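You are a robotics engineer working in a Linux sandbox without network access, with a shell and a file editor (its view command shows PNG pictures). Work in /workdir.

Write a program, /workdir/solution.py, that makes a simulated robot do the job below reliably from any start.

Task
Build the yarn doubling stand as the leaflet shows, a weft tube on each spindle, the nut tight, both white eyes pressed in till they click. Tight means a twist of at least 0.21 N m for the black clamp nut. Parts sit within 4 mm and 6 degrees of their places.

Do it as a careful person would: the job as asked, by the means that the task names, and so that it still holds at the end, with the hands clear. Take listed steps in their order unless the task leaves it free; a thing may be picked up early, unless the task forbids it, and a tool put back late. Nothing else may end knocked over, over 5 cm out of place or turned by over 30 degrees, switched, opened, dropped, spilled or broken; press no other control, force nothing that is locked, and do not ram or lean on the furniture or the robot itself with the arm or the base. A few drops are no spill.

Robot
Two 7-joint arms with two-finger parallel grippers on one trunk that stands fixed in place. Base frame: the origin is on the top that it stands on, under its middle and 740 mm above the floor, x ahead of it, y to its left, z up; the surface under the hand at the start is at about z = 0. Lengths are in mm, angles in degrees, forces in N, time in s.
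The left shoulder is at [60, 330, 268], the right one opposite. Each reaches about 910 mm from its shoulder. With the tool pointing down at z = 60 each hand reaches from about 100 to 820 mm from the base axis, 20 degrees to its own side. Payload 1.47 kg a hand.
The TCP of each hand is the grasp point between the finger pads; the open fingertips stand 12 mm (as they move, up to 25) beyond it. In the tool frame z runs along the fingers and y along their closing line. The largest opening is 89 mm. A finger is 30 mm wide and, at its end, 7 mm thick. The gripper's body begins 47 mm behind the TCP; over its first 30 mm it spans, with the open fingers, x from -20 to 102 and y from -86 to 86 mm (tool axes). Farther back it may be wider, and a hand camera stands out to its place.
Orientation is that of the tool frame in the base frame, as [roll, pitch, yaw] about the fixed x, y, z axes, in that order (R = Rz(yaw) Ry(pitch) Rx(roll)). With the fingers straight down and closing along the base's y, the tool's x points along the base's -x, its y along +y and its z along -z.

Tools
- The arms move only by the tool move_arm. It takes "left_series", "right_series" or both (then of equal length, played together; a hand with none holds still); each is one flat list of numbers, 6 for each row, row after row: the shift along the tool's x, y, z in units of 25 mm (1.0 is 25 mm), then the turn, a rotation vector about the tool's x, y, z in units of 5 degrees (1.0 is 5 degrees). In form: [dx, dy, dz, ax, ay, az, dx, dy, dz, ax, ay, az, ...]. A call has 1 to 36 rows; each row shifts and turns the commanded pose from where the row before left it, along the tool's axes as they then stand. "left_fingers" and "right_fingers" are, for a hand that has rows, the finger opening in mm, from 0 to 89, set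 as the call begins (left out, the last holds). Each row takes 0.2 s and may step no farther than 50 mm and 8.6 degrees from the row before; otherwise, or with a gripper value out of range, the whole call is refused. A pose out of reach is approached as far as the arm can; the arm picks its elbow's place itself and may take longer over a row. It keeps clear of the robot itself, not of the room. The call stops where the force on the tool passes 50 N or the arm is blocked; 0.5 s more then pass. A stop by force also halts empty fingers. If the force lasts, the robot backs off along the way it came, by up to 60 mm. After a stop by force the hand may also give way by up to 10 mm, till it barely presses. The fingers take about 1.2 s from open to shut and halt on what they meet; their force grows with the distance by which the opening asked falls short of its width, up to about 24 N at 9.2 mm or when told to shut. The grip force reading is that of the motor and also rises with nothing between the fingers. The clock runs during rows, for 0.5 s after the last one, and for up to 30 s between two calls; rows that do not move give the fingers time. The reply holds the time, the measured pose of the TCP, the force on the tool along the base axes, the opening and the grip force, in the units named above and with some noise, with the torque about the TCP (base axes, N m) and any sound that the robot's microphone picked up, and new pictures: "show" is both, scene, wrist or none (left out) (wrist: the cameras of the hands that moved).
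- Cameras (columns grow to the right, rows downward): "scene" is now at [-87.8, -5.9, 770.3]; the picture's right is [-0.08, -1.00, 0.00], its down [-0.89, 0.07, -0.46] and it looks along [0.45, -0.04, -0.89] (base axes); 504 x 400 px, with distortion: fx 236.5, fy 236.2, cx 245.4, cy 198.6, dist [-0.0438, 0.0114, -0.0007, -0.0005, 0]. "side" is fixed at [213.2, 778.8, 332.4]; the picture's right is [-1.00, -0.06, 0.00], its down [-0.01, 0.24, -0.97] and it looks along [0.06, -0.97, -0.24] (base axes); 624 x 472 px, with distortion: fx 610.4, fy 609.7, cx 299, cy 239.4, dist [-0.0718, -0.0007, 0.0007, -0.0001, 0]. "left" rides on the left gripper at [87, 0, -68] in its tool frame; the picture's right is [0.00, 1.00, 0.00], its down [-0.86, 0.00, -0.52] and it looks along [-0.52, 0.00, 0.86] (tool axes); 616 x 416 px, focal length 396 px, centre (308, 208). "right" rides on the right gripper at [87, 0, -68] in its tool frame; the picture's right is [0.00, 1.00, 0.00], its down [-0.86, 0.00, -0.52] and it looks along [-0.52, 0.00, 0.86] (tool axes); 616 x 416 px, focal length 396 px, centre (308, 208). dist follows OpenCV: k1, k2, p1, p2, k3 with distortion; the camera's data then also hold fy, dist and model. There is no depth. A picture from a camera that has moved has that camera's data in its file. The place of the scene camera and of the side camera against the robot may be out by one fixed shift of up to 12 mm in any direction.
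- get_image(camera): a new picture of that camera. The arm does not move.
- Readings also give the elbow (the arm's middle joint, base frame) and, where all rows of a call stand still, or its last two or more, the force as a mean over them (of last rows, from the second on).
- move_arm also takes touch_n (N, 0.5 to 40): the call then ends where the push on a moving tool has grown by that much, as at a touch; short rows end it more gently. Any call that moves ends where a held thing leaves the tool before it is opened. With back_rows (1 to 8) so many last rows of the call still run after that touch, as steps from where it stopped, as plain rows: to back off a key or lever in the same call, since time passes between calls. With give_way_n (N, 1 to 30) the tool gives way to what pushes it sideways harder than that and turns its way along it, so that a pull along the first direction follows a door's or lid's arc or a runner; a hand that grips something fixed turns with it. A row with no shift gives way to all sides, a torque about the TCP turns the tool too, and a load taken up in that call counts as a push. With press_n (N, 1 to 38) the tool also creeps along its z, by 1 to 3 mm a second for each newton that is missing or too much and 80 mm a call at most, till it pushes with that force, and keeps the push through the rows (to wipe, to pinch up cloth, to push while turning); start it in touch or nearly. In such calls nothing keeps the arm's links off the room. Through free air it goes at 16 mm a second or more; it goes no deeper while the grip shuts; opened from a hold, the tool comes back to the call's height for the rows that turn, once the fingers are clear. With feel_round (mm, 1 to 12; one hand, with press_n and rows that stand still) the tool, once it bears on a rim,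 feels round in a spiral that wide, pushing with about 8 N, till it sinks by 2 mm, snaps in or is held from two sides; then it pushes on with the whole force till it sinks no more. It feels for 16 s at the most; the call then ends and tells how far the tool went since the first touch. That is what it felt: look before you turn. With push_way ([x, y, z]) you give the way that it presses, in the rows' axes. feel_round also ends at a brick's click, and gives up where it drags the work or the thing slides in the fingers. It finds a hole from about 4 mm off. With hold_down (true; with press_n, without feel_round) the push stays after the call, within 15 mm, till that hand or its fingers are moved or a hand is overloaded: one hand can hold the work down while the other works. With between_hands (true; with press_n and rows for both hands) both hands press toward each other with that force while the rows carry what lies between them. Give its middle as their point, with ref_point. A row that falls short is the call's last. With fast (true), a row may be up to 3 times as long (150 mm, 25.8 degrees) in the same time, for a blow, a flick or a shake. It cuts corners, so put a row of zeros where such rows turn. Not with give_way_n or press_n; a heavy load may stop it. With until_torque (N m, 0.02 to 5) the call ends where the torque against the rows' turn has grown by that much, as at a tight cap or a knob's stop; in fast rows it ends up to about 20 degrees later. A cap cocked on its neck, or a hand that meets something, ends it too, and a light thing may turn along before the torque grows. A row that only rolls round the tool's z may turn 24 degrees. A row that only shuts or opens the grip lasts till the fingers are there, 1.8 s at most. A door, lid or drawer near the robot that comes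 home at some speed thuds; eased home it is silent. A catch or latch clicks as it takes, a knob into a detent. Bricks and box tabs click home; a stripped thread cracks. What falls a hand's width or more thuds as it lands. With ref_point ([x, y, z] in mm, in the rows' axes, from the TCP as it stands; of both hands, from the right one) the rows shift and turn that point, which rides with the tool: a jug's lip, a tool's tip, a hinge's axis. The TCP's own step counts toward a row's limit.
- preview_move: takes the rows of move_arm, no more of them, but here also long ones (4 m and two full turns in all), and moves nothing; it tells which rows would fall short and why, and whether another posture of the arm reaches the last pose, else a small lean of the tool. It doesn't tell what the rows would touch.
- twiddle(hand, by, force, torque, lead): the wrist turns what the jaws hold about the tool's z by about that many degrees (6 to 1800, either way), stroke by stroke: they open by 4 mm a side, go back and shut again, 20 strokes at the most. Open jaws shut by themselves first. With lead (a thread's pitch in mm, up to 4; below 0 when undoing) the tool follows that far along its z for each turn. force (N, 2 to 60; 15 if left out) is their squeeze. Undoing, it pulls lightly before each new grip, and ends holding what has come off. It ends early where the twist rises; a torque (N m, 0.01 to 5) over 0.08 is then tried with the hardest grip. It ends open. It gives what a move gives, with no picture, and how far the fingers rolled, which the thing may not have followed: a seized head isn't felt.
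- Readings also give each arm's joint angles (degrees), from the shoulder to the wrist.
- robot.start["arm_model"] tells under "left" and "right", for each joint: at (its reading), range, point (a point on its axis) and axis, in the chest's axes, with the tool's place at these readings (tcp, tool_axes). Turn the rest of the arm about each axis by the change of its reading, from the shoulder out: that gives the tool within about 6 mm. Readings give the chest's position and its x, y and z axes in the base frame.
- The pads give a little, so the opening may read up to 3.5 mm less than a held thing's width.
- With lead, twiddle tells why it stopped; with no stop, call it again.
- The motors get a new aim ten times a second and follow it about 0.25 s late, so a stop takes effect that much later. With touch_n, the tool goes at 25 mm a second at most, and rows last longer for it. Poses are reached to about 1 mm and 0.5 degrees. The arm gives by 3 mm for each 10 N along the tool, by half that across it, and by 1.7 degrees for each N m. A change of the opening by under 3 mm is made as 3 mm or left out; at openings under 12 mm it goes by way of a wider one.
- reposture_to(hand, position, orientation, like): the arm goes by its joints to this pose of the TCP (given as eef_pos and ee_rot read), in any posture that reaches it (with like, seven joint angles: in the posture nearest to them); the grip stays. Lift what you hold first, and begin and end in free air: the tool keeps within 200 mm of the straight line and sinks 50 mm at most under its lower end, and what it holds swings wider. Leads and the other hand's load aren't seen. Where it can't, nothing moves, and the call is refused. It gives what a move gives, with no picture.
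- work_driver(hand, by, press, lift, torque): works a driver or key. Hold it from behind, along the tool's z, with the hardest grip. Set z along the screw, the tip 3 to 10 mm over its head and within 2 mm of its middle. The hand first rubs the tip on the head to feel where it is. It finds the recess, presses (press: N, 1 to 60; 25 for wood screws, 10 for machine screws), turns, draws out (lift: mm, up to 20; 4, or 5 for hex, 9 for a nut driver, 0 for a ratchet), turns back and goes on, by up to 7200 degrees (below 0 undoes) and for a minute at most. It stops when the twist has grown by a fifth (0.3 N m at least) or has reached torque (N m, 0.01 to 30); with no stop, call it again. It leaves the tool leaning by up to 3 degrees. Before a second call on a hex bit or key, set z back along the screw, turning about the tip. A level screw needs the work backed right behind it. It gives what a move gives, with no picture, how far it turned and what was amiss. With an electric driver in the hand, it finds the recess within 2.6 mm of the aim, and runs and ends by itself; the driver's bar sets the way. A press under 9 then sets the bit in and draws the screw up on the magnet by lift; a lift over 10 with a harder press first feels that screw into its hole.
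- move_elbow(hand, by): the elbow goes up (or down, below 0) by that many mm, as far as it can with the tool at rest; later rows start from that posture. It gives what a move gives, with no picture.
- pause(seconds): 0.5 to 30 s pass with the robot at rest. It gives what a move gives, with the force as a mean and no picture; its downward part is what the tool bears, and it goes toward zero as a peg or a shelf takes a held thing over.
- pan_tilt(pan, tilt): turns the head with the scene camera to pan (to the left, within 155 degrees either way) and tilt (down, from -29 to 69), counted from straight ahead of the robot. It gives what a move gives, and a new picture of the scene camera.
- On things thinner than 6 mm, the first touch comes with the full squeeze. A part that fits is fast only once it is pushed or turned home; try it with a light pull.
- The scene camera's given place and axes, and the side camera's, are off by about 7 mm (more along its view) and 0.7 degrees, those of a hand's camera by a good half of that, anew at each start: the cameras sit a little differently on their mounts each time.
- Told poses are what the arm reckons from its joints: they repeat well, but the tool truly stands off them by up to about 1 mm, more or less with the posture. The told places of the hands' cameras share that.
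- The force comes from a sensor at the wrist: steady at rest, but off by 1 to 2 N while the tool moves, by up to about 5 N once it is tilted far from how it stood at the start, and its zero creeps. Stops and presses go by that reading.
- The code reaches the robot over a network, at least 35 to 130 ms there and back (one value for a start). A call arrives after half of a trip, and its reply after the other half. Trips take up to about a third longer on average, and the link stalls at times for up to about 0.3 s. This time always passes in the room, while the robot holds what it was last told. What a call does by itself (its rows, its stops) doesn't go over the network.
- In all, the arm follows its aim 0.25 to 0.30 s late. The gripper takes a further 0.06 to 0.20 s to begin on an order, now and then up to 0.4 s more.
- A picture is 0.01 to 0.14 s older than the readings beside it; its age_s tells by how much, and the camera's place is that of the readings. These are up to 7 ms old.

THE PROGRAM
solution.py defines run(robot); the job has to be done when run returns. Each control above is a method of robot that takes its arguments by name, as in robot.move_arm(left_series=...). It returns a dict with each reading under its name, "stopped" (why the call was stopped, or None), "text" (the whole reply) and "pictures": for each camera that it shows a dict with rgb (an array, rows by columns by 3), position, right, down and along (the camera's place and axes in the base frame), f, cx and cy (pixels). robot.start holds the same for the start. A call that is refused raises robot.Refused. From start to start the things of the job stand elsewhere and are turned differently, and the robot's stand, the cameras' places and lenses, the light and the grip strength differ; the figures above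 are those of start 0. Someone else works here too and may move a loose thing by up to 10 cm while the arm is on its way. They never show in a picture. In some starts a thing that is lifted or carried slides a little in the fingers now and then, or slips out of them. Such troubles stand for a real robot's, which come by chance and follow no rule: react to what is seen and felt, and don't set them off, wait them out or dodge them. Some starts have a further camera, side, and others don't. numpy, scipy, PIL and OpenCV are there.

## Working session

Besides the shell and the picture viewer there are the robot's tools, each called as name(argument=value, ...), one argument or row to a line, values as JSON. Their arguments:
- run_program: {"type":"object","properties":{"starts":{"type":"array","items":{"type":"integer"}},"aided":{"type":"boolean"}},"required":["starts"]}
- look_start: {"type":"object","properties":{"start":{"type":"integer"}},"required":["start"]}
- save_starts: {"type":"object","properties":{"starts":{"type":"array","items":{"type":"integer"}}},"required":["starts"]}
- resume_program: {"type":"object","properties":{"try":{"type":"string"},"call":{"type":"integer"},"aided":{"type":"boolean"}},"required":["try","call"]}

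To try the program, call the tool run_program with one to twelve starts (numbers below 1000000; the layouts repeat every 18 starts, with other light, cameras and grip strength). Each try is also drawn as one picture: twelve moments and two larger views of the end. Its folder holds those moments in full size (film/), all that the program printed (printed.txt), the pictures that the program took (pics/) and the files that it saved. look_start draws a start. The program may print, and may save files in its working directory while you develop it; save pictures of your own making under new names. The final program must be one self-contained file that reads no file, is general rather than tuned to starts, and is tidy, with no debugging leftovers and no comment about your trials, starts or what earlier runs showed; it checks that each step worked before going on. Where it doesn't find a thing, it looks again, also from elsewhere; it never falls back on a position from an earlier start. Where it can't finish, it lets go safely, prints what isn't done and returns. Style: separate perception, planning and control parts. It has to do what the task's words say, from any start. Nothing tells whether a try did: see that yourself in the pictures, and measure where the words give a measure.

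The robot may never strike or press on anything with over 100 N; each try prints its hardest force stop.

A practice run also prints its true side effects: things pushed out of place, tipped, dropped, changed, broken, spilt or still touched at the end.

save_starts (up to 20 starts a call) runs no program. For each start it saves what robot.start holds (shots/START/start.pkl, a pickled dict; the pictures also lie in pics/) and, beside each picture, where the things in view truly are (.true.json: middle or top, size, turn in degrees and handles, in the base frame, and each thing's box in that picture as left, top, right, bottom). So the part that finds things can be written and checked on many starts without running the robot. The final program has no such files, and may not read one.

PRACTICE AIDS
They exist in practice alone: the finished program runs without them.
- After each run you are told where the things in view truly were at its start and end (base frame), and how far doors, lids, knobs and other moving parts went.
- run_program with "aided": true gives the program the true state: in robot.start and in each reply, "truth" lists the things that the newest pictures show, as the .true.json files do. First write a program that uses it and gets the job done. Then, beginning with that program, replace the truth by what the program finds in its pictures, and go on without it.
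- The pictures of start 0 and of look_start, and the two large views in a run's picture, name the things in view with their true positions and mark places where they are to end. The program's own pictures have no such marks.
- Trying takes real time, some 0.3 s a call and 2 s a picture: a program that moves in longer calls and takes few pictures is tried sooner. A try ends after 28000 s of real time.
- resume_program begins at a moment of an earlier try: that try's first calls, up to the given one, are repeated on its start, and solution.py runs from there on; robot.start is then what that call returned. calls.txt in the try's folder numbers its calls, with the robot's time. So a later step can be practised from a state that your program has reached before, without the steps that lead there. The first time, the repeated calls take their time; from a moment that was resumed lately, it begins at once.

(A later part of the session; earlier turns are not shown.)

```bash
cd /workdir && wc -l src/*.py harness.py && cat mk.sh lg.sh && cat src/a_geo.py
```

```text
  312 src/a_geo.py
  376 src/b_see.py
  358 src/c_plan.py
  146 src/d_control.py
  449 src/e_job.py
   83 harness.py
 1724 total
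cat src/[a-e]_*.py harness.py > solution.py; python -m pyflakes solution.py 2>/dev/null | head; python -c "compile(open('solution.py').read(),'s','exec')"
# lg.sh dir from to : calls from..to compactly
awk -v a=$2 -v b=$3 '/^   #[0-9]/{n=substr($1,2)+0} n>=a&&n<=b' runs/$1/log.txt | grep -v '^   view' | sed -E "s/\|T \[[^]]*\]//; s/\{'(left|right) hand out[^}]*\}/OOR/; s/, / /g; s/ +/ /g; s/series=/n/; s/stopped in row/STOP/; s/ \((left|right) hand\)//; s/the force on the tool changed by as much as was asked/touch/" | cut -c1-${4:-170}
"""Builds the yarn doubling stand: spindles, weft tubes, post, guide bar, clamp nut, thread eyes.

The file has five parts: geometry and shapes, perception, planning, control, and the job.
Lengths are in mm, angles in degrees, forces in N; a pose is a 4 x 4 matrix in the base frame.
"""
import itertools
from collections import namedtuple
from contextlib import suppress
from functools import cache, cached_property

import cv2
import numpy as np
from scipy.optimize import least_squares
from scipy.spatial.transform import Rotation

# ======================================================================================
# Geometry and shapes
# ======================================================================================

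X, Y, Z = np.eye(3)


def norm(v):
    return np.linalg.norm(v, axis=-1)


def unit(v):
    v = np.asarray(v, float)
    return v / (norm(v)[..., None] + 1e-12)


def turn(axis, angle=1.0):
    return Rotation.from_rotvec(np.asarray(axis, float) * angle, degrees=True).as_matrix()


def turn_vector(rotation):
    return Rotation.from_matrix(rotation[:3, :3]).as_rotvec(degrees=True)


def angle_between(a, b):
    return float(np.degrees(np.arccos(np.clip(unit(a) @ unit(b), -1, 1))))


def turn_onto(a, b):
    """The smallest rotation that takes direction a to direction b."""
    axis = np.cross(a, b)
    if norm(axis) < 1e-9:
        axis = np.cross(a, X if abs(unit(a)[0]) < 0.9 else Y)
    return turn(unit(axis), angle_between(a, b))


def bearing(v):
    return float(np.degrees(np.arctan2(v[1], v[0])))


def wrap(angle, period=360):
    return (angle + period / 2) % period - period / 2


def frame(position=(0, 0, 0), rotation=np.eye(3)):
    pose = np.eye(4)
    pose[:3, :3], pose[:3, 3] = rotation[:3, :3], position
    return pose


def inverse(pose):
    return frame(-pose[:3, 3] @ pose[:3, :3], pose[:3, :3].T)


def carry(pose, points):
    return np.asarray(points, float) @ pose[:3, :3].T + pose[:3, 3]


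def shifted(pose, shift):
    return frame(pose[:3, 3] + shift, pose)


def nudged(pose, step):
    """The pose shifted by step[:3] and turned about its own origin by step[3:]."""
    return frame(pose[:3, 3] + step[:3], turn(step[3:]) @ pose[:3, :3])


def difference(pose, origin):
    return np.r_[pose[:3, 3] - origin[:3, 3], turn_vector(pose[:3, :3] @ origin[:3, :3].T)]


class Solid:
    """A box, or a cylinder about its own z: its pose, half sizes and upright bores (x, radius)."""

    def __init__(self, pose, half, round_=False, bores=()):
        self.pose, self.half, self.round, self.bores = pose, np.array(half, float), round_, bores

    def at(self, pose):
        return Solid(pose @ self.pose, self.half, self.round, self.bores)

    def local(self, points):
        return (points - self.pose[:3, 3]) @ self.pose[:3, :3]

    def distance(self, points):
        p = self.local(points)
        if self.round:
            q = np.stack([np.hypot(p[..., 0], p[..., 1]), abs(p[..., 2])], -1) - self.half[1:]
        else:
            q = abs(p) - self.half
        distance = norm(np.maximum(q, 0)) + np.minimum(q.max(-1), 0)
        for x, radius in self.bores:
            distance = np.maximum(distance, radius - np.hypot(p[..., 0] - x, p[..., 1]))
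        return distance

    def hides(self, points, eye, grow):
        """Which of the lines from the eye to the points pass through the grown solid."""
        start = self.local(eye)
        way = self.local(points) - start + 1e-9
        half = self.half + grow
        a, b = (-half - start) / way, (half - start) / way
        enter, leave = np.minimum(a, b).max(-1), np.maximum(a, b).min(-1)
        if self.round:
            length = (way[:, :2] ** 2).sum(-1)
            middle = -(way[:, :2] @ start[:2]) / length
            square = middle ** 2 - (start[:2] @ start[:2] - half[0] ** 2) / length
            chord = np.sqrt(np.maximum(square, 0))
            enter, leave = np.maximum(enter, middle - chord), np.minimum(leave, middle + chord)
        return np.maximum(enter, 0) < np.minimum(leave, 1)

    def skin(self, spacing):
        """Points on the surface."""
        ticks = [np.linspace(-1, 1, int(np.ceil(2 * h / spacing)) + 1) for h in self.half]
        p = np.stack(np.meshgrid(*ticks), -1).reshape(-1, 3)
        p = p[abs(p).max(1) > 0.999]
        if self.round:
            p[:, :2] = unit(p[:, :2]) * abs(p[:, :2]).max(1, keepdims=True)
        return carry(self.pose, p * self.half)


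def box(centre, size, bores=()):
    return Solid(frame(centre), np.array(size) / 2, bores=bores)


def cylinder(radius, low, high, centre=(0, 0)):
    return Solid(frame((*centre, (low + high) / 2)), (radius, radius, (high - low) / 2), True)


SHARP, SMOOTH, RIM = 0, 1, 2


class Shape:
    """A rigid thing: solids for clearance and hiding, and the edges that a camera can see."""

    def __init__(self, colour, solids, spacing):
        self.colour, self.solids, self.spacing = colour, solids, spacing
        self.creases = np.zeros((0, 13))    # point, tangent, two face normals, kind
        self.rings = np.zeros((0, 4))       # radius, z and normal (radial, axial) on a round face
        self.skin = np.vstack([solid.skin(max(spacing, 3)) for solid in solids])
        self.half = abs(self.skin).max(0)
        self.reach = norm(self.skin).max()

    def at(self, pose):
        return [solid.at(pose) for solid in self.solids]

    def lowest(self, pose):
        return carry(pose, self.skin)[:, 2].min()

    def _add(self, points, tangent, first, second, kind):
        columns = [np.broadcast_to(c, points.shape) for c in (points, tangent, first, second)]
        self.creases = np.vstack([self.creases, np.c_[(*columns, np.full(len(points), kind))]])

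    def line(self, a, b, first, second, kind=SHARP):
        a, b = np.array(a, float), np.array(b, float)
        count = max(6, int(norm(b - a) / self.spacing))
        along = (np.arange(count) + 1) / (count + 1)
        self._add(a + along[:, None] * (b - a), unit(b - a), first, second, kind)
        return self

    def box_edges(self, solid, foot=True):
        for i, j, k in ((0, 1, 2), (1, 2, 0), (2, 0, 1)):
            for s, t in itertools.product((-1, 1), repeat=2):
                first, second, way = s * np.eye(3)[j], t * np.eye(3)[k], np.eye(3)[i] * solid.half
                middle = solid.pose[:3, 3] + (first + second) * solid.half
                if foot or (first + second)[2] > 0:
                    self.line(middle - way, middle + way, first, second)
        return self

    def circle(self, centre, radius, first, second, kind):
        """A round edge; the normals of its two faces are given as (radial, axial)."""
        angles = np.linspace(0, 2 * np.pi, max(16, int(2 * np.pi * radius / self.spacing)), False)
        radial = np.c_[np.cos(angles), np.sin(angles), 0 * angles]
        self._add(centre + radius * radial, np.cross(Z, radial), first[0] * radial + first[1] * Z,
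                  second[0] * radial + second[1] * Z, kind)
        return self

    def hole(self, centre, radius, facing=1):
        return self.circle(np.array(centre, float), radius, (0, facing), (0, facing), RIM)

    def square_hole(self, centre, side):
        for out in (X, Y, -X, -Y):
            middle, way = np.array(centre) + out * side / 2, np.cross(Z, out) * side / 2
            self.line(middle - way, middle + way, Z, Z, RIM)
        return self

    def lathe(self, profile, ends=SHARP):
        """A turned outline, as (radius, z) from the bottom face up to the top face."""
        profile = np.array(profile, float)
        steps = np.diff(profile, axis=0)
        normals = np.vstack([(0, -1), unit(np.c_[steps[:, 1], -steps[:, 0]]), (0, 1)])
        for (radius, z), below, above in zip(profile, normals, normals[1:]):
            if below[0] * above[1] - below[1] * above[0] > 0:
                flat = max(abs(below[1]), abs(above[1])) > 0.99
                self.circle(z * Z, radius, below, above, ends if flat else SMOOTH)
        for start, step, normal in zip(profile, steps, normals[1:]):
            count = int(round(abs(step[1]) / self.spacing))
            for share in (np.arange(count) + 0.5) / max(count, 1):
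                self.rings = np.vstack([self.rings, np.r_[start + share * step, normal]])
        return self

    def edges(self, eye):
        """Edges seen from an eye in the shape's frame: point, tangent, outward, outline, rim."""
        point, tangent, first, second = (self.creases[:, i:i + 3] for i in (0, 3, 6, 9))
        kind = self.creases[:, 12]
        sight = unit(eye - point)
        a, b = (first * sight).sum(1), (second * sight).sum(1)
        outline, rim = a * b < 0, kind == RIM
        seen = outline | ((kind == SHARP) & (np.minimum(a, b) > 0.12)) | (rim & (a > 0.3))
        outward = np.where(rim[:, None], np.cross(tangent, Z), unit(
            first * abs(b)[:, None] + second * abs(a)[:, None]))
        rows = [np.c_[point, tangent, outward, outline, rim][seen]]
        radius, z, across, along = self.rings.T
        cosine = (radius - along / across * (eye[2] - z)) / (np.hypot(*eye[:2]) + 1e-9)
        for sign in (-1, 1):
            angle = np.arctan2(eye[1], eye[0]) + sign * np.arccos(np.clip(cosine, -1, 1))
            c, s = np.cos(angle), np.sin(angle)
            rows.append(np.c_[radius * c, radius * s, z, -along * c, -along * s, across,
                              across * c, across * s, along, 1 + 0 * z, 0 * z][abs(cosine) < 0.97])
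        rows = np.vstack(rows)
        for solid in self.solids:
            rows = rows[~solid.hides(rows[:, :3], eye, -0.4)]
        return rows[:, :3], rows[:, 3:6], rows[:, 6:9], rows[:, 9] > 0, rows[:, 10] > 0


PITCH = 80          # from the post to each spindle and each eye


def make_shapes():
    block = Shape("oak", [box((0, 0, 0), (270, 130, 34))], 8)
    block.box_edges(block.solids[0], foot=False).square_hole((0, 0, 17), 22.8)
    bar = Shape("wood", [box((0, 0, 2.5), (200, 28, 11)), box((55.6, 0, 0), (88.8, 28, 16)),
                         box((-55.6, 0, 0), (88.8, 28, 16))], 6)
    bar.box_edges(box((0, 0, 0), (200, 28, 16))).hole((0, 0, 8), 3.4).hole((0, 0, -3), 3.4, -1)
    bar.creases = bar.creases[(abs(bar.creases[:, 0]) > 11.2) | (bar.creases[:, 2] > -7)]
    for side in (-1, 1):
        bar.line((11.2 * side, -14, -8), (11.2 * side, 14, -8), -Z, -side * X)
        bar.line((-11.2, 14 * side, -3), (11.2, 14 * side, -3), -Z, side * Y)
    for x in (-PITCH, PITCH):
        block.hole((x, 0, 17), 4.3)
        bar.hole((x, 0, 8), 6.3).hole((x, 0, -8), 6.3, -1)
    spindle = Shape("steel", [cylinder(4, -58.8, 58.8), cylinder(2.8, -60, 60)], 4)
    spindle.lathe([(2.8, -60), (4, -58.8), (4, 58.8), (2.8, 60)])
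    post = Shape("wood", [box((0, 0, -10.5), (22, 22, 177.6)), box((0, 0, -10.5), (20, 20, 180)),
                          cylinder(3, 79.5, 100.5)], 4)
    post.lathe([(3, 79.5), (3, 100), (2.5, 100.5)], SMOOTH)
    for out in (X, Y, -X, -Y):
        side = np.cross(Z, out)
        post.line(11 * (out + side) - 99.3 * Z, 11 * (out + side) + 78.3 * Z, out, side)
        for up, end in ((Z, 79.5 * Z), (-Z, -100.5 * Z)):
            for middle, face in ((end + 9.8 * out, up), (end + 11 * out - 1.2 * up, out)):
                post.line(middle - 10 * side, middle + 10 * side, face, unit(out + up),
                          SHARP if face is up else SMOOTH)
    nut = Shape("black", [cylinder(13.7, -3.5, 7.5), cylinder(7.5, -7.5, -2.5)], 2)
    nut.lathe([(7.5, -7.5), (7.5, -3.5), (13.7, -3.5), (13.7, 7.5)])
    nut.hole((0, 0, 7.5), 3.1).hole((0, 0, -7.5), 3.1, -1)
    eye = Shape("white", [cylinder(10.8, 0, 8), cylinder(9.5, 7, 10), cylinder(5.7, -8.5, 1),
                          cylinder(4.3, -10, -7.5)], 1.6)
    eye.lathe([(4.3, -10), (5.7, -8.5), (5.7, 0), (10.5, 0), (11, 7.5), (9.5, 10)])
    eye.hole((0, 0, 10), 4.7).hole((0, 0, -10), 2.7, -1)
    fittings = Shape("wood", [box((0, 0, 3), (170, 230, 6)), box((40, 75, 13), (60, 60, 26)),
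                              box((35, -70, 9), (90, 40, 18), ((-25, 6.6), (25, 6.6)))], 8)
    weft = Shape("wood", [box((0, 0, 3), (170, 170, 6)), box((0, 45, 14), (130, 40, 28))], 8)
    for board in (fittings, weft):
        for solid in board.solids:
            board.box_edges(solid, foot=False)
    fittings.hole((10, -70, 18), 6.6).hole((60, -70, 18), 6.6)
    shapes = {"block": block, "spindle": spindle, "post": post, "bar": bar, "nut": nut, "eye": eye,
              "fittings board": fittings, "weft board": weft}
    for colour in ("orange", "purple"):
        tube = Shape(colour, [cylinder(24, -34, 34), cylinder(20, -37.5, 37.5)], 4)
        tube.lathe([(20, -37.5), (24.2, -34), (24.2, 34), (20, 37.5)], SMOOTH)
        shapes[colour + " tube"] = tube.hole((0, 0, 37.5), 5.8).hole((0, 0, -37.5), 5.8, -1)
    return shapes


SHAPES = make_shapes()
CAMERA_ALONG = unit((-0.517, 0, 0.856))
CAMERA_MOUNT = frame((86.5, 0, -67.7), np.c_[Y, np.cross(CAMERA_ALONG, Y), CAMERA_ALONG])


def fingertip(opening):
    """How far the fingertips stand beyond the TCP; they swing on links 55 mm long."""
    return np.sqrt(55 ** 2 - ((opening - 18) / 2) ** 2) - 30


def finger_solids(opening):
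    tip, solids = fingertip(opening), []
    for side in (-1, 1):
        solids += [box((0, side * (opening / 2 + 3.5), tip - 7), (30, 7, 14)),
                   box((0, side * (opening / 2 + 6.5), tip - 31), (31, 13, 40)),
                   box((0, side * (opening / 2 + 15), tip - 48), (26, 26, 22)),
                   box((0, side * (opening * 0.4 + 30), tip - 66), (20, 44, 32))]
    return solids


HAND_SOLIDS = [box((0, 0, -68), (58, 104, 42)), box((0, 0, -122), (76, 104, 66)),
               box((-48, 0, -100), (28, 38, 42)), box((90, 0, -83), (36, 28, 38)),
               box((56, 0, -112), (44, 12, 40)), cylinder(46, -290, -155)]
```

```bash
cd /workdir && cat src/e_job.py
```

```text
# ======================================================================================
# The job
# ======================================================================================

SEEN = 0.42             # the rating from which a thing counts as seen
NUT_TORQUE = 0.32
ATTEMPTS = 5
LOOSE_KINDS = ("orange tube", "purple tube", "fittings board", "weft board", "post", "spindle",
               "bar", "nut", "eye")


class Workbench:
    """Both hands and the scene: getting about, finding things, taking and leaving them."""

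    def __init__(self, robot):
        self.hands = [Hand(robot, "left"), Hand(robot, "right")]
        self.scene = Scene([hand.kinematics.shoulder for hand in self.hands])
        self.block = None

    def other(self, hand):
        return self.hands[hand is self.hands[0]]

    def obstacles(self, hand, *without):
        return self.scene.solids(*without) + self.other(hand).solids()

    @staticmethod
    def lookout(hand, out=420, ahead=370):
        """A pose high over the table on the hand's own side, with the camera looking down."""
        return frame((ahead, out * np.sign(hand.kinematics.shoulder[1]), 330), tool_down(0, 20))

    def travel(self, hand, goal):
        for _ in range(3):
            paths = (route(hand.kinematics, hand.joints, hand.aim, goal, hand.body(spare),
                           self.obstacles(hand)) for spare in (12, 4, 0))
            path = next(filter(None, paths), None)
            if path is None:
                raise Setback(f"the {hand.side} hand found no clear way")
            if hand.follow(path):
                raise Setback(f"the {hand.side} hand was stopped on its way")
            hand.raise_elbow()
            if norm(difference(hand.pose, goal)) < 4:
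                return
        raise Setback(f"the {hand.side} hand fell short of its goal")

    def back_off(self, hand, by=50):
        hand.move(hand.aim @ frame((0, 0, -by)), 8)

    def park(self, hand):
        goal = self.lookout(hand)
        if hand.pose[2, 2] > -0.6:
            hand.reposture(goal)
        elif norm(difference(hand.pose, goal)) > 10:
            self.travel(hand, goal)

    def summon(self, hand):
        """Leaves the table to one hand, with its fingers open and out of the camera's way."""
        self.park(self.other(hand))
        if not hand.load and hand.opening < 85:
            hand.wait(fingers=89)

    def view_from(self, hand, pose):
        self.travel(hand, pose)
        return hand.look()

    def sweep(self, hand, attempt=0):
        """Views of the hand's half of the table; each attempt has other viewpoints."""
        self.summon(hand)
        ahead, outs = ((370, (420, 220, 20)), (310, (520, 320, 90)), (450, (500, 280, 60)))[attempt % 3]
        return [self.view_from(hand, self.lookout(hand, out, ahead)) for out in outs]

    def close_views(self, hand, thing, offset=0):
        self.summon(hand)
        poses = plan_views(hand.kinematics, thing.neck(), hand.body(12), self.obstacles(hand),
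                           self.scene.solids(thing)[1:], offset=offset)
        if not poses:
            raise Setback(f"the {thing.kind} cannot be seen from near by")
        return [self.view_from(hand, pose) for pose in poses]

    def sight_block(self, hand, views):
        """Finds the block anew, in the views or else from above, and moves the stand there."""
        built = [thing for thing in self.scene.things if thing.built]
        for attempt in range(4):
            found = search("block", views, self.scene.solids(*built))
            if found and found[0][0] > 0.3:
                if self.block is None:
                    self.block = Thing("block", found[0][1])
                    self.block.built = True
                    self.scene.things.append(self.block)
                self.scene.move_stand(self.block, found[0][1])
                self.scene.move_stand(self.block, fit_widely(self.block.shape, self.block.pose, views,
                                                             FLAT, self.scene.solids(self.block), 3)[1])
                return
            views = self.sweep(hand, attempt)[-1:]
        raise Setback("the block was not found")

    def calibrate(self, hand, view):
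        """Rolls the tool over the block at two heights to learn how its camera sits."""
        for _ in range(4):
            self.sight_block(hand, [view])
            stations, middle = [], self.block.pose[:3, 3]
            for height, rolls in ((290, (0, -115, 115)), (155, (115, -115, 0))):
                poses = [frame(middle + height * Z, tool_down(hand.kinematics.heading(middle) + roll))
                         for roll in rolls]
                self.travel(hand, poses[0])
                stations.append([])
                for pose in poses:
                    hand.reposture(pose)
                    stations[-1].append(hand.look())
            pose, worst = calibrate(hand.camera, self.block.pose, stations)
            if worst > 0.6:
                self.scene.move_stand(self.block, level(pose))
                return
            hand.camera.mount = CAMERA_MOUNT
            view = self.view_from(hand, self.lookout(hand, 20))
        raise Setback(f"the {hand.side} camera could not be calibrated")

    def take_stock(self, views):
        """Adds to the scene what it lacks and the views show."""
        scene = self.scene
        for kind in LOOSE_KINDS:
            board, places = HOLDERS.get(kind, (None, ()))
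            for holder, place in itertools.product(scene.loose(board), places):
                pose = holder.pose @ frame(place)
                if scene.missing(kind) and all(norm(difference(t.pose, pose)[:3]) > 20
                                               for t in scene.loose(kind)):
                    merit, pose = fit_widely(SHAPES[kind], pose, views, trust(1, 0.5), scene.solids(), 2)
                    scene.things += [Thing(kind, pose)] * int(merit > SEEN)
        for kind in sorted(LOOSE_KINDS, key=HOLDERS.__contains__):
            if scene.missing(kind):
                found = search(kind, views, scene.solids())[:scene.missing(kind)]
                scene.things += [Thing(kind, pose) for merit, pose in found if merit > SEEN]
                if kind.endswith("board") and scene.loose(kind):
                    return self.take_stock(views)

    def prepare(self):
        for hand in self.hands:
            hand.shift(80 * Z, fingers=89)
        for hand in self.hands:
            hand.reposture(self.lookout(hand))
        views = []
        for hand in self.hands:
            self.calibrate(hand, self.view_from(hand, self.lookout(hand, 20)))
            views += self.sweep(hand)
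            self.park(hand)
        self.scene.fixtures += find_leaflet(views)
        self.take_stock(views)

    def survey(self, attempt):
        """Forgets where the loose things were, and looks for them all anew."""
        views = [view for hand in self.hands for view in self.sweep(hand, attempt)]
        self.scene.forget(*(thing for thing in self.scene.things if not thing.built))
        self.sight_block(self.hands[1], views)
        self.take_stock(views)

    def inspect(self, hand, part, offset):
        """Measures a loose part from near by; tells whether it is there."""
        views, guesses = self.close_views(hand, part, offset), [part.pose]
        if part.shape.reach < 50:
            guesses += tumbled(part.shape, part.pose)
        elif part.kind == "bar":
            guesses += [part.pose @ frame(rotation=way) for way in resting_ways("bar")[1:]]
        if part.kind in HOLDERS and abs(part.pose[2, 2]) > 0.9:
            merit, pose = fit_widely(part.shape, part.pose, views, trust(3, 1), self.scene.solids(part), 2)
        else:
            merit, pose = best_fit(part.kind, guesses, views, self.scene.solids(part), 5)
        if pose[2, 2] < 0 and part.kind.endswith(("tube", "spindle")):
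            pose = pose @ frame(rotation=turn(X, 180))
        if merit > SEEN:
            part.pose = pose
        return merit > SEEN

    def locate(self, kind, attempt):
        """A loose part of a kind, exactly measured, and the hand to take it with."""
        for again in range(4):
            for part in sorted(self.scene.loose(kind), key=lambda thing: -thing.pose[0, 3]):
                hand = self.hands[int(part.pose[1, 3] < 0)]
                if self.inspect(hand, part, 15 * ((attempt + again + 1) % 3 - 1)):
                    return hand, part
            if again < 3:
                self.survey(again)
        raise Setback(f"no loose {kind} was found")

    def close_in(self, hand, part, grasp, screens):
        """From a little way off, looks once more, moves the fingers round the part and shuts them."""
        view = hand.look()
        pose = fit(part.shape, part.pose, [view], trust((1, 1, 0.3), 0.5, view.tool), screens)
        if rating(part.shape, pose, [view], screens) < 0.25:
            raise Setback(f"the {part.kind} was no longer in its place")
        part.pose, goal = pose, pose @ grasp.tool
        way = goal[:3, 2] * ((goal[:3, 3] - hand.aim[:3, 3]) @ goal[:3, 2])
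        hand.move(shifted(goal, -way))
        if hand.feel(way, 4):
            if norm(difference(hand.pose, goal)[:3]) > 3:
                raise Setback(f"the fingers met something beside the {part.kind}")
            self.back_off(hand, 1)
        else:
            hand.settle(goal, within=0.6)
        hand.grip(part, grasp.width)

    def check_hold(self, hand):
        """Measures how the part sits in the fingers; gives the view."""
        view, shape = hand.look(), hand.load.shape
        pose = fit(shape, hand.load_pose, [view], trust((1, 1, 0.3), (1, 2, 1), view.tool),
                   self.scene.solids(), 1.5)
        hand.hold = inverse(view.tool) @ pose
        return view

    def pick(self, hand, part, ways, usable=bool):
        grasp = plan_grasp(hand.kinematics, part.pose, ways, self.obstacles(hand, part), usable)
        if grasp is None:
            raise Setback(f"there is no room to take hold of the {part.kind}")
        overlap = 25 - carry(inverse(grasp.tool), part.shape.skin)[:, 2].min()
        hand.wait(fingers=grasp.opening)
        self.travel(hand, part.pose @ grasp.tool @ frame((0, 0, -overlap - 18)))
        self.close_in(hand, part, grasp, self.scene.solids(part))
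        self.scene.forget(part)
        self.check_hold(hand)
        way_up = part.pose[:3, 2] if part.pose[2, 2] > 0.995 else Z
        if hand.shift(45 * way_up, 4, touch_n=15):
            raise Setback(f"the {part.kind} caught on something")
        self.check_hold(hand)

    def hand_over(self, giver):
        """Passes a part that is held by its lower end to the other hand, which takes its top."""
        taker, part = self.other(giver), giver.load
        plan = plan_handover(giver.kinematics, taker.kinematics, part.kind, giver.hold, giver.opening)
        if plan is None:
            raise Setback(f"the {part.kind} cannot be handed over")
        meeting, grasp = plan
        self.park(giver)
        giver.reposture(meeting)
        self.check_hold(giver)
        part.pose = giver.load_pose
        taker.wait(fingers=grasp.opening)
        taker.reposture(part.pose @ grasp.tool @ frame((0, 0, -80)))
        overlap = 25 - carry(inverse(grasp.tool), part.shape.skin)[:, 2].min()
        taker.move(part.pose @ grasp.tool @ frame((0, 0, -overlap - 12)), 10)
        self.close_in(taker, part, grasp, [s.at(giver.pose) for s in finger_solids(giver.opening)])
        giver.release()
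        self.back_off(giver, 80)
        self.park(giver)
        self.check_hold(taker)
        taker.reposture(self.lookout(taker, 200))
        return taker

    def put_down(self, hand, places=()):
        """Stands the held part in one of the places, or else on a free spot of the table."""
        part, attitude = hand.load, frame(rotation=hand.load_pose)
        attitude = level(attitude) if attitude[2, 2] > 0.5 else attitude
        spots = free_spots(hand.kinematics, self.obstacles(hand), norm(part.shape.half[:2]))
        for place in [*places, *(shifted(attitude, s - part.shape.lowest(attitude) * Z) for s in spots)]:
            spin = plan_placing(hand.kinematics, part.kind, hand.hold, Body(hand.width + 13),
                                shifted(place, Z), 45, self.obstacles(hand))
            if spin is not None:
                self.travel(hand, shifted(place @ spin @ inverse(hand.hold), 45 * Z))
                hand.feel(-50 * Z, 3)
                self.scene.things.append(hand.release())
                self.back_off(hand, 70)
                return part
        raise Setback(f"there is no room to put the {part.kind} down")

    def fetch(self, kind, attempt):
        """Gets a loose part into a hand, held by its top; gives that hand."""
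        hand, part = self.locate(kind, attempt)
        if part.pose[2, 2] > 0.7:
            self.pick(hand, part, top_grasps(kind))
            return hand
        self.pick(hand, part, low_grasps(kind, part.pose), lambda grasp: plan_handover(
            hand.kinematics, self.other(hand).kinematics, kind, inverse(grasp.tool), grasp.width))
        return self.hand_over(hand)

    def let_go(self):
        """Frees both hands, putting back what they hold, and parks them."""
        for hand in sorted(self.hands, key=lambda hand: bool(hand.load)):
            if norm(difference(hand.pose, self.lookout(hand))) > 10:
                with suppress(Setback):
                    self.back_off(hand, 45)
            with suppress(Setback):
                if hand.load:
                    origin = [hand.load.pose] * (hand.load.kind in HOLDERS)
                    self.park(hand)
                    self.put_down(hand, [pose for pose in origin if pose[2, 3] < 150])
            with suppress(Setback):
                self.park(hand)


class Assembly:
    """The leaflet's steps."""

    # Where to try a seat's mouth, in units of its play, along and across the camera's line of sight.
    TRIES = np.array([(0, 0), (1, 0), (-1, 0), (0, 1), (0, -1), (0, 0), (2, 0), (-2, 0), (1.2, 1),
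                      (-1.2, -1), (1.2, -1), (-1.2, 1), (3, 0), (-3, 0)])

    def __init__(self, bench):
        self.bench, self.scene, self.fitted = bench, bench.scene, {}

    def line_up(self, hand, base, along):
        """Carries the held part over its seat and measures both; gives the part's turn there."""
        bench, kind, block = self.bench, hand.load.kind, self.bench.block
        above, aside = SEATS[kind].depth + 25, 36 * (hand.load.shape.half[0] > 20)
        for _ in range(3):
            seat = seat_pose(kind, base, along)
            spin = plan_placing(hand.kinematics, kind, hand.hold, Body(hand.width + 13), seat, above,
                                bench.obstacles(hand, base))
            if spin is None:
                raise Setback(f"the seat of the {kind} is out of reach")
            tool = shifted(seat @ spin @ inverse(hand.hold), above * Z)
            bench.travel(hand, tool @ frame((0, aside, 0)))
            views = [bench.check_hold(hand)]
            for thing in dict.fromkeys((block, base)):
                screens = self.scene.solids(thing) + hand.load.shape.at(hand.load_pose)
                pose = fit(thing.shape, thing.pose, views, trust((5, 5, 0.5), (0.02, 0.02, 3)), screens)
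                if rating(thing.shape, pose, views, screens) < 0.25:
                    break
                if thing is base:
                    base.pose = pose
                    return spin
                self.scene.move_stand(block, pose)
            bench.sight_block(hand, [bench.view_from(hand, bench.lookout(hand, 20))])
        raise Setback(f"the seat of the {kind} was not seen")

    def enter(self, hand, seat):
        """Feels for the mouth of the seat till the held part goes in."""
        shape, (_, _, depth, mouth, play, _) = hand.load.shape, SEATS[hand.load.kind]
        for offset in play * self.TRIES:
            for _ in range(3):
                hold, foot = hand.hold, carry(hand.hold, -shape.half * Z)
                tool = shifted(seat @ inverse(hold), (depth + 4) * Z)
                hand.settle(tool @ frame((*offset, 0)), foot)
                self.bench.check_hold(hand)
                if norm(carry(hand.hold, -shape.half * Z) - foot) < 0.6:
                    break
            hand.shift(-(mouth + 7) * Z, 0.7, touch_n=5)
            inside = seat[2, 3] + depth - hand.load_pose[2, 3]
            if inside > mouth:
                return
            hand.shift(max(inside + 4, 2) * Z, 2)
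        raise Setback(f"the {hand.load.kind} did not find its seat")

    def push_home(self, hand, seat):
        for force, twist in ((7, 2), (10, -4), (12, 2), (15, 0)):
            hand.feel((seat[2, 3] - hand.load_pose[2, 3] - 6) * Z, force)
            if hand.load_pose[2, 3] - seat[2, 3] < SEATS[hand.load.kind].proud + 2.4:
                return
            hand.move(nudged(hand.aim, np.r_[0.15 * hand.force[:2], 2, 0, 0, twist]))
        raise Setback(f"the {hand.load.kind} jammed")

    def tighten(self, hand, seat):
        """Runs the nut down till the torque is reached, and reached again without further turn."""
        for _ in range(7):
            if hand.screw(NUT_TORQUE) and abs(hand.reply["fingers rolled"]) < 45:
                return
            level_now = hand.pose[2, 3] - seat[2, 3]
            if level_now < GRIPS["nut"].tool()[2, 3] - 3:
                break
            hand.settle(frame(seat[:3, 3] + level_now * Z, tool_down(bearing(hand.pose[:3, 0]))),
                        within=0.6)
        raise Setback("the nut did not come tight")

    def click_in(self, hand, eye):
        """Presses on the eye's head with shut fingers till it clicks."""
        top = carry(eye.pose, eye.shape.half * Z)
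        hand.wait(fingers=0)
        self.bench.travel(hand, frame(top + (fingertip(0) + 14) * Z,
                                      tool_down(hand.kinematics.heading(top))))
        rest = hand.force[2]
        hand.feel(-20 * Z, 3)
        for _ in range(25):
            if self.clicked(hand) or hand.force[2] - rest > 30:
                break
            hand.shift(-1.5 * Z, 0.5)
        hand.shift(45 * Z, 3)
        if not self.clicked(hand):
            raise Setback("the eye did not click")

    @staticmethod
    def clicked(hand):
        return "snap" in hand.sounds or "click" in hand.sounds

    def confirm(self, hand, part, seat, proud=0.0):
        """Checks from near by that a part sits in its seat."""
        for offset in (0, 30):
            views = self.bench.close_views(hand, part, offset)
            merit, pose = fit_widely(part.shape, seat, views, trust(3, 2), self.scene.solids(part), 1.5)
            error = difference(pose, seat)
            if merit > SEEN:
                part.pose = pose
                if norm(error[:2]) < 3.5 and error[2] < 2.5 + proud and norm(error[3:5]) < 5 + proud:
                    return
        raise Setback(f"the {part.kind} does not sit in its place")

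    def install(self, kind, base, along, attempt):
        bench = self.bench
        hand = bench.fetch(kind, attempt)
        if kind == "nut" and (hand.hold[2, 2] > -0.997 or norm(hand.hold[:2, 3]) > 2):
            bench.put_down(hand)
            hand = bench.fetch(kind, attempt)
        part, spin = hand.load, self.line_up(hand, base, along)
        seat = seat_pose(kind, base, along)
        self.enter(hand, seat @ spin)
        hand.sounds = ""
        self.push_home(hand, seat)
        self.scene.things.append(part)
        if kind != "nut":
            hand.release()
        part.pose = seat
        if kind == "nut":
            self.tighten(hand, seat)
        bench.back_off(hand, 70)
        if kind == "eye" and not self.clicked(hand):
            self.confirm(hand, part, seat, SEATS[kind].proud)
            self.click_in(hand, part)
        self.confirm(hand, part, seat)
        part.built = True
        return part

    def step(self, kind, end):
        """Builds in one part, at an end of the block (1 or -1) or in its middle (0)."""
        carrier = SEATS[kind].base
        base = self.fitted.get((carrier, end)) or self.fitted.get((carrier, 0), self.bench.block)
        for attempt in range(ATTEMPTS):
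            try:
                self.fitted[kind, end] = self.install(
                    kind, base, 0 if carrier == "spindle" else end * PITCH, attempt)
                return
            except Setback as setback:
                print(f"Setback: {setback}.")
                self.bench.let_go()
        raise Setback(f"the {kind} could not be fitted")


def run(robot):
    bench = Workbench(robot)
    assembly = Assembly(bench)
    steps = [("spindle", -1), ("spindle", 1), ("purple tube", -1), ("orange tube", 1), ("post", 0),
             ("bar", 0), ("nut", 0), ("eye", 1), ("eye", -1)]
    try:
        bench.prepare()
        if bench.block.pose[1, 0] < 0:
            bench.block.pose = bench.block.pose @ frame(rotation=turn(Z, 180))
        while steps:
            assembly.step(*steps[0])
            steps.pop(0)
        print("The stand is built.")
    except Setback as setback:
        print(f"Stopped, as {setback}. Not done: {', '.join(kind for kind, _ in steps)}.")
    bench.let_go()
```

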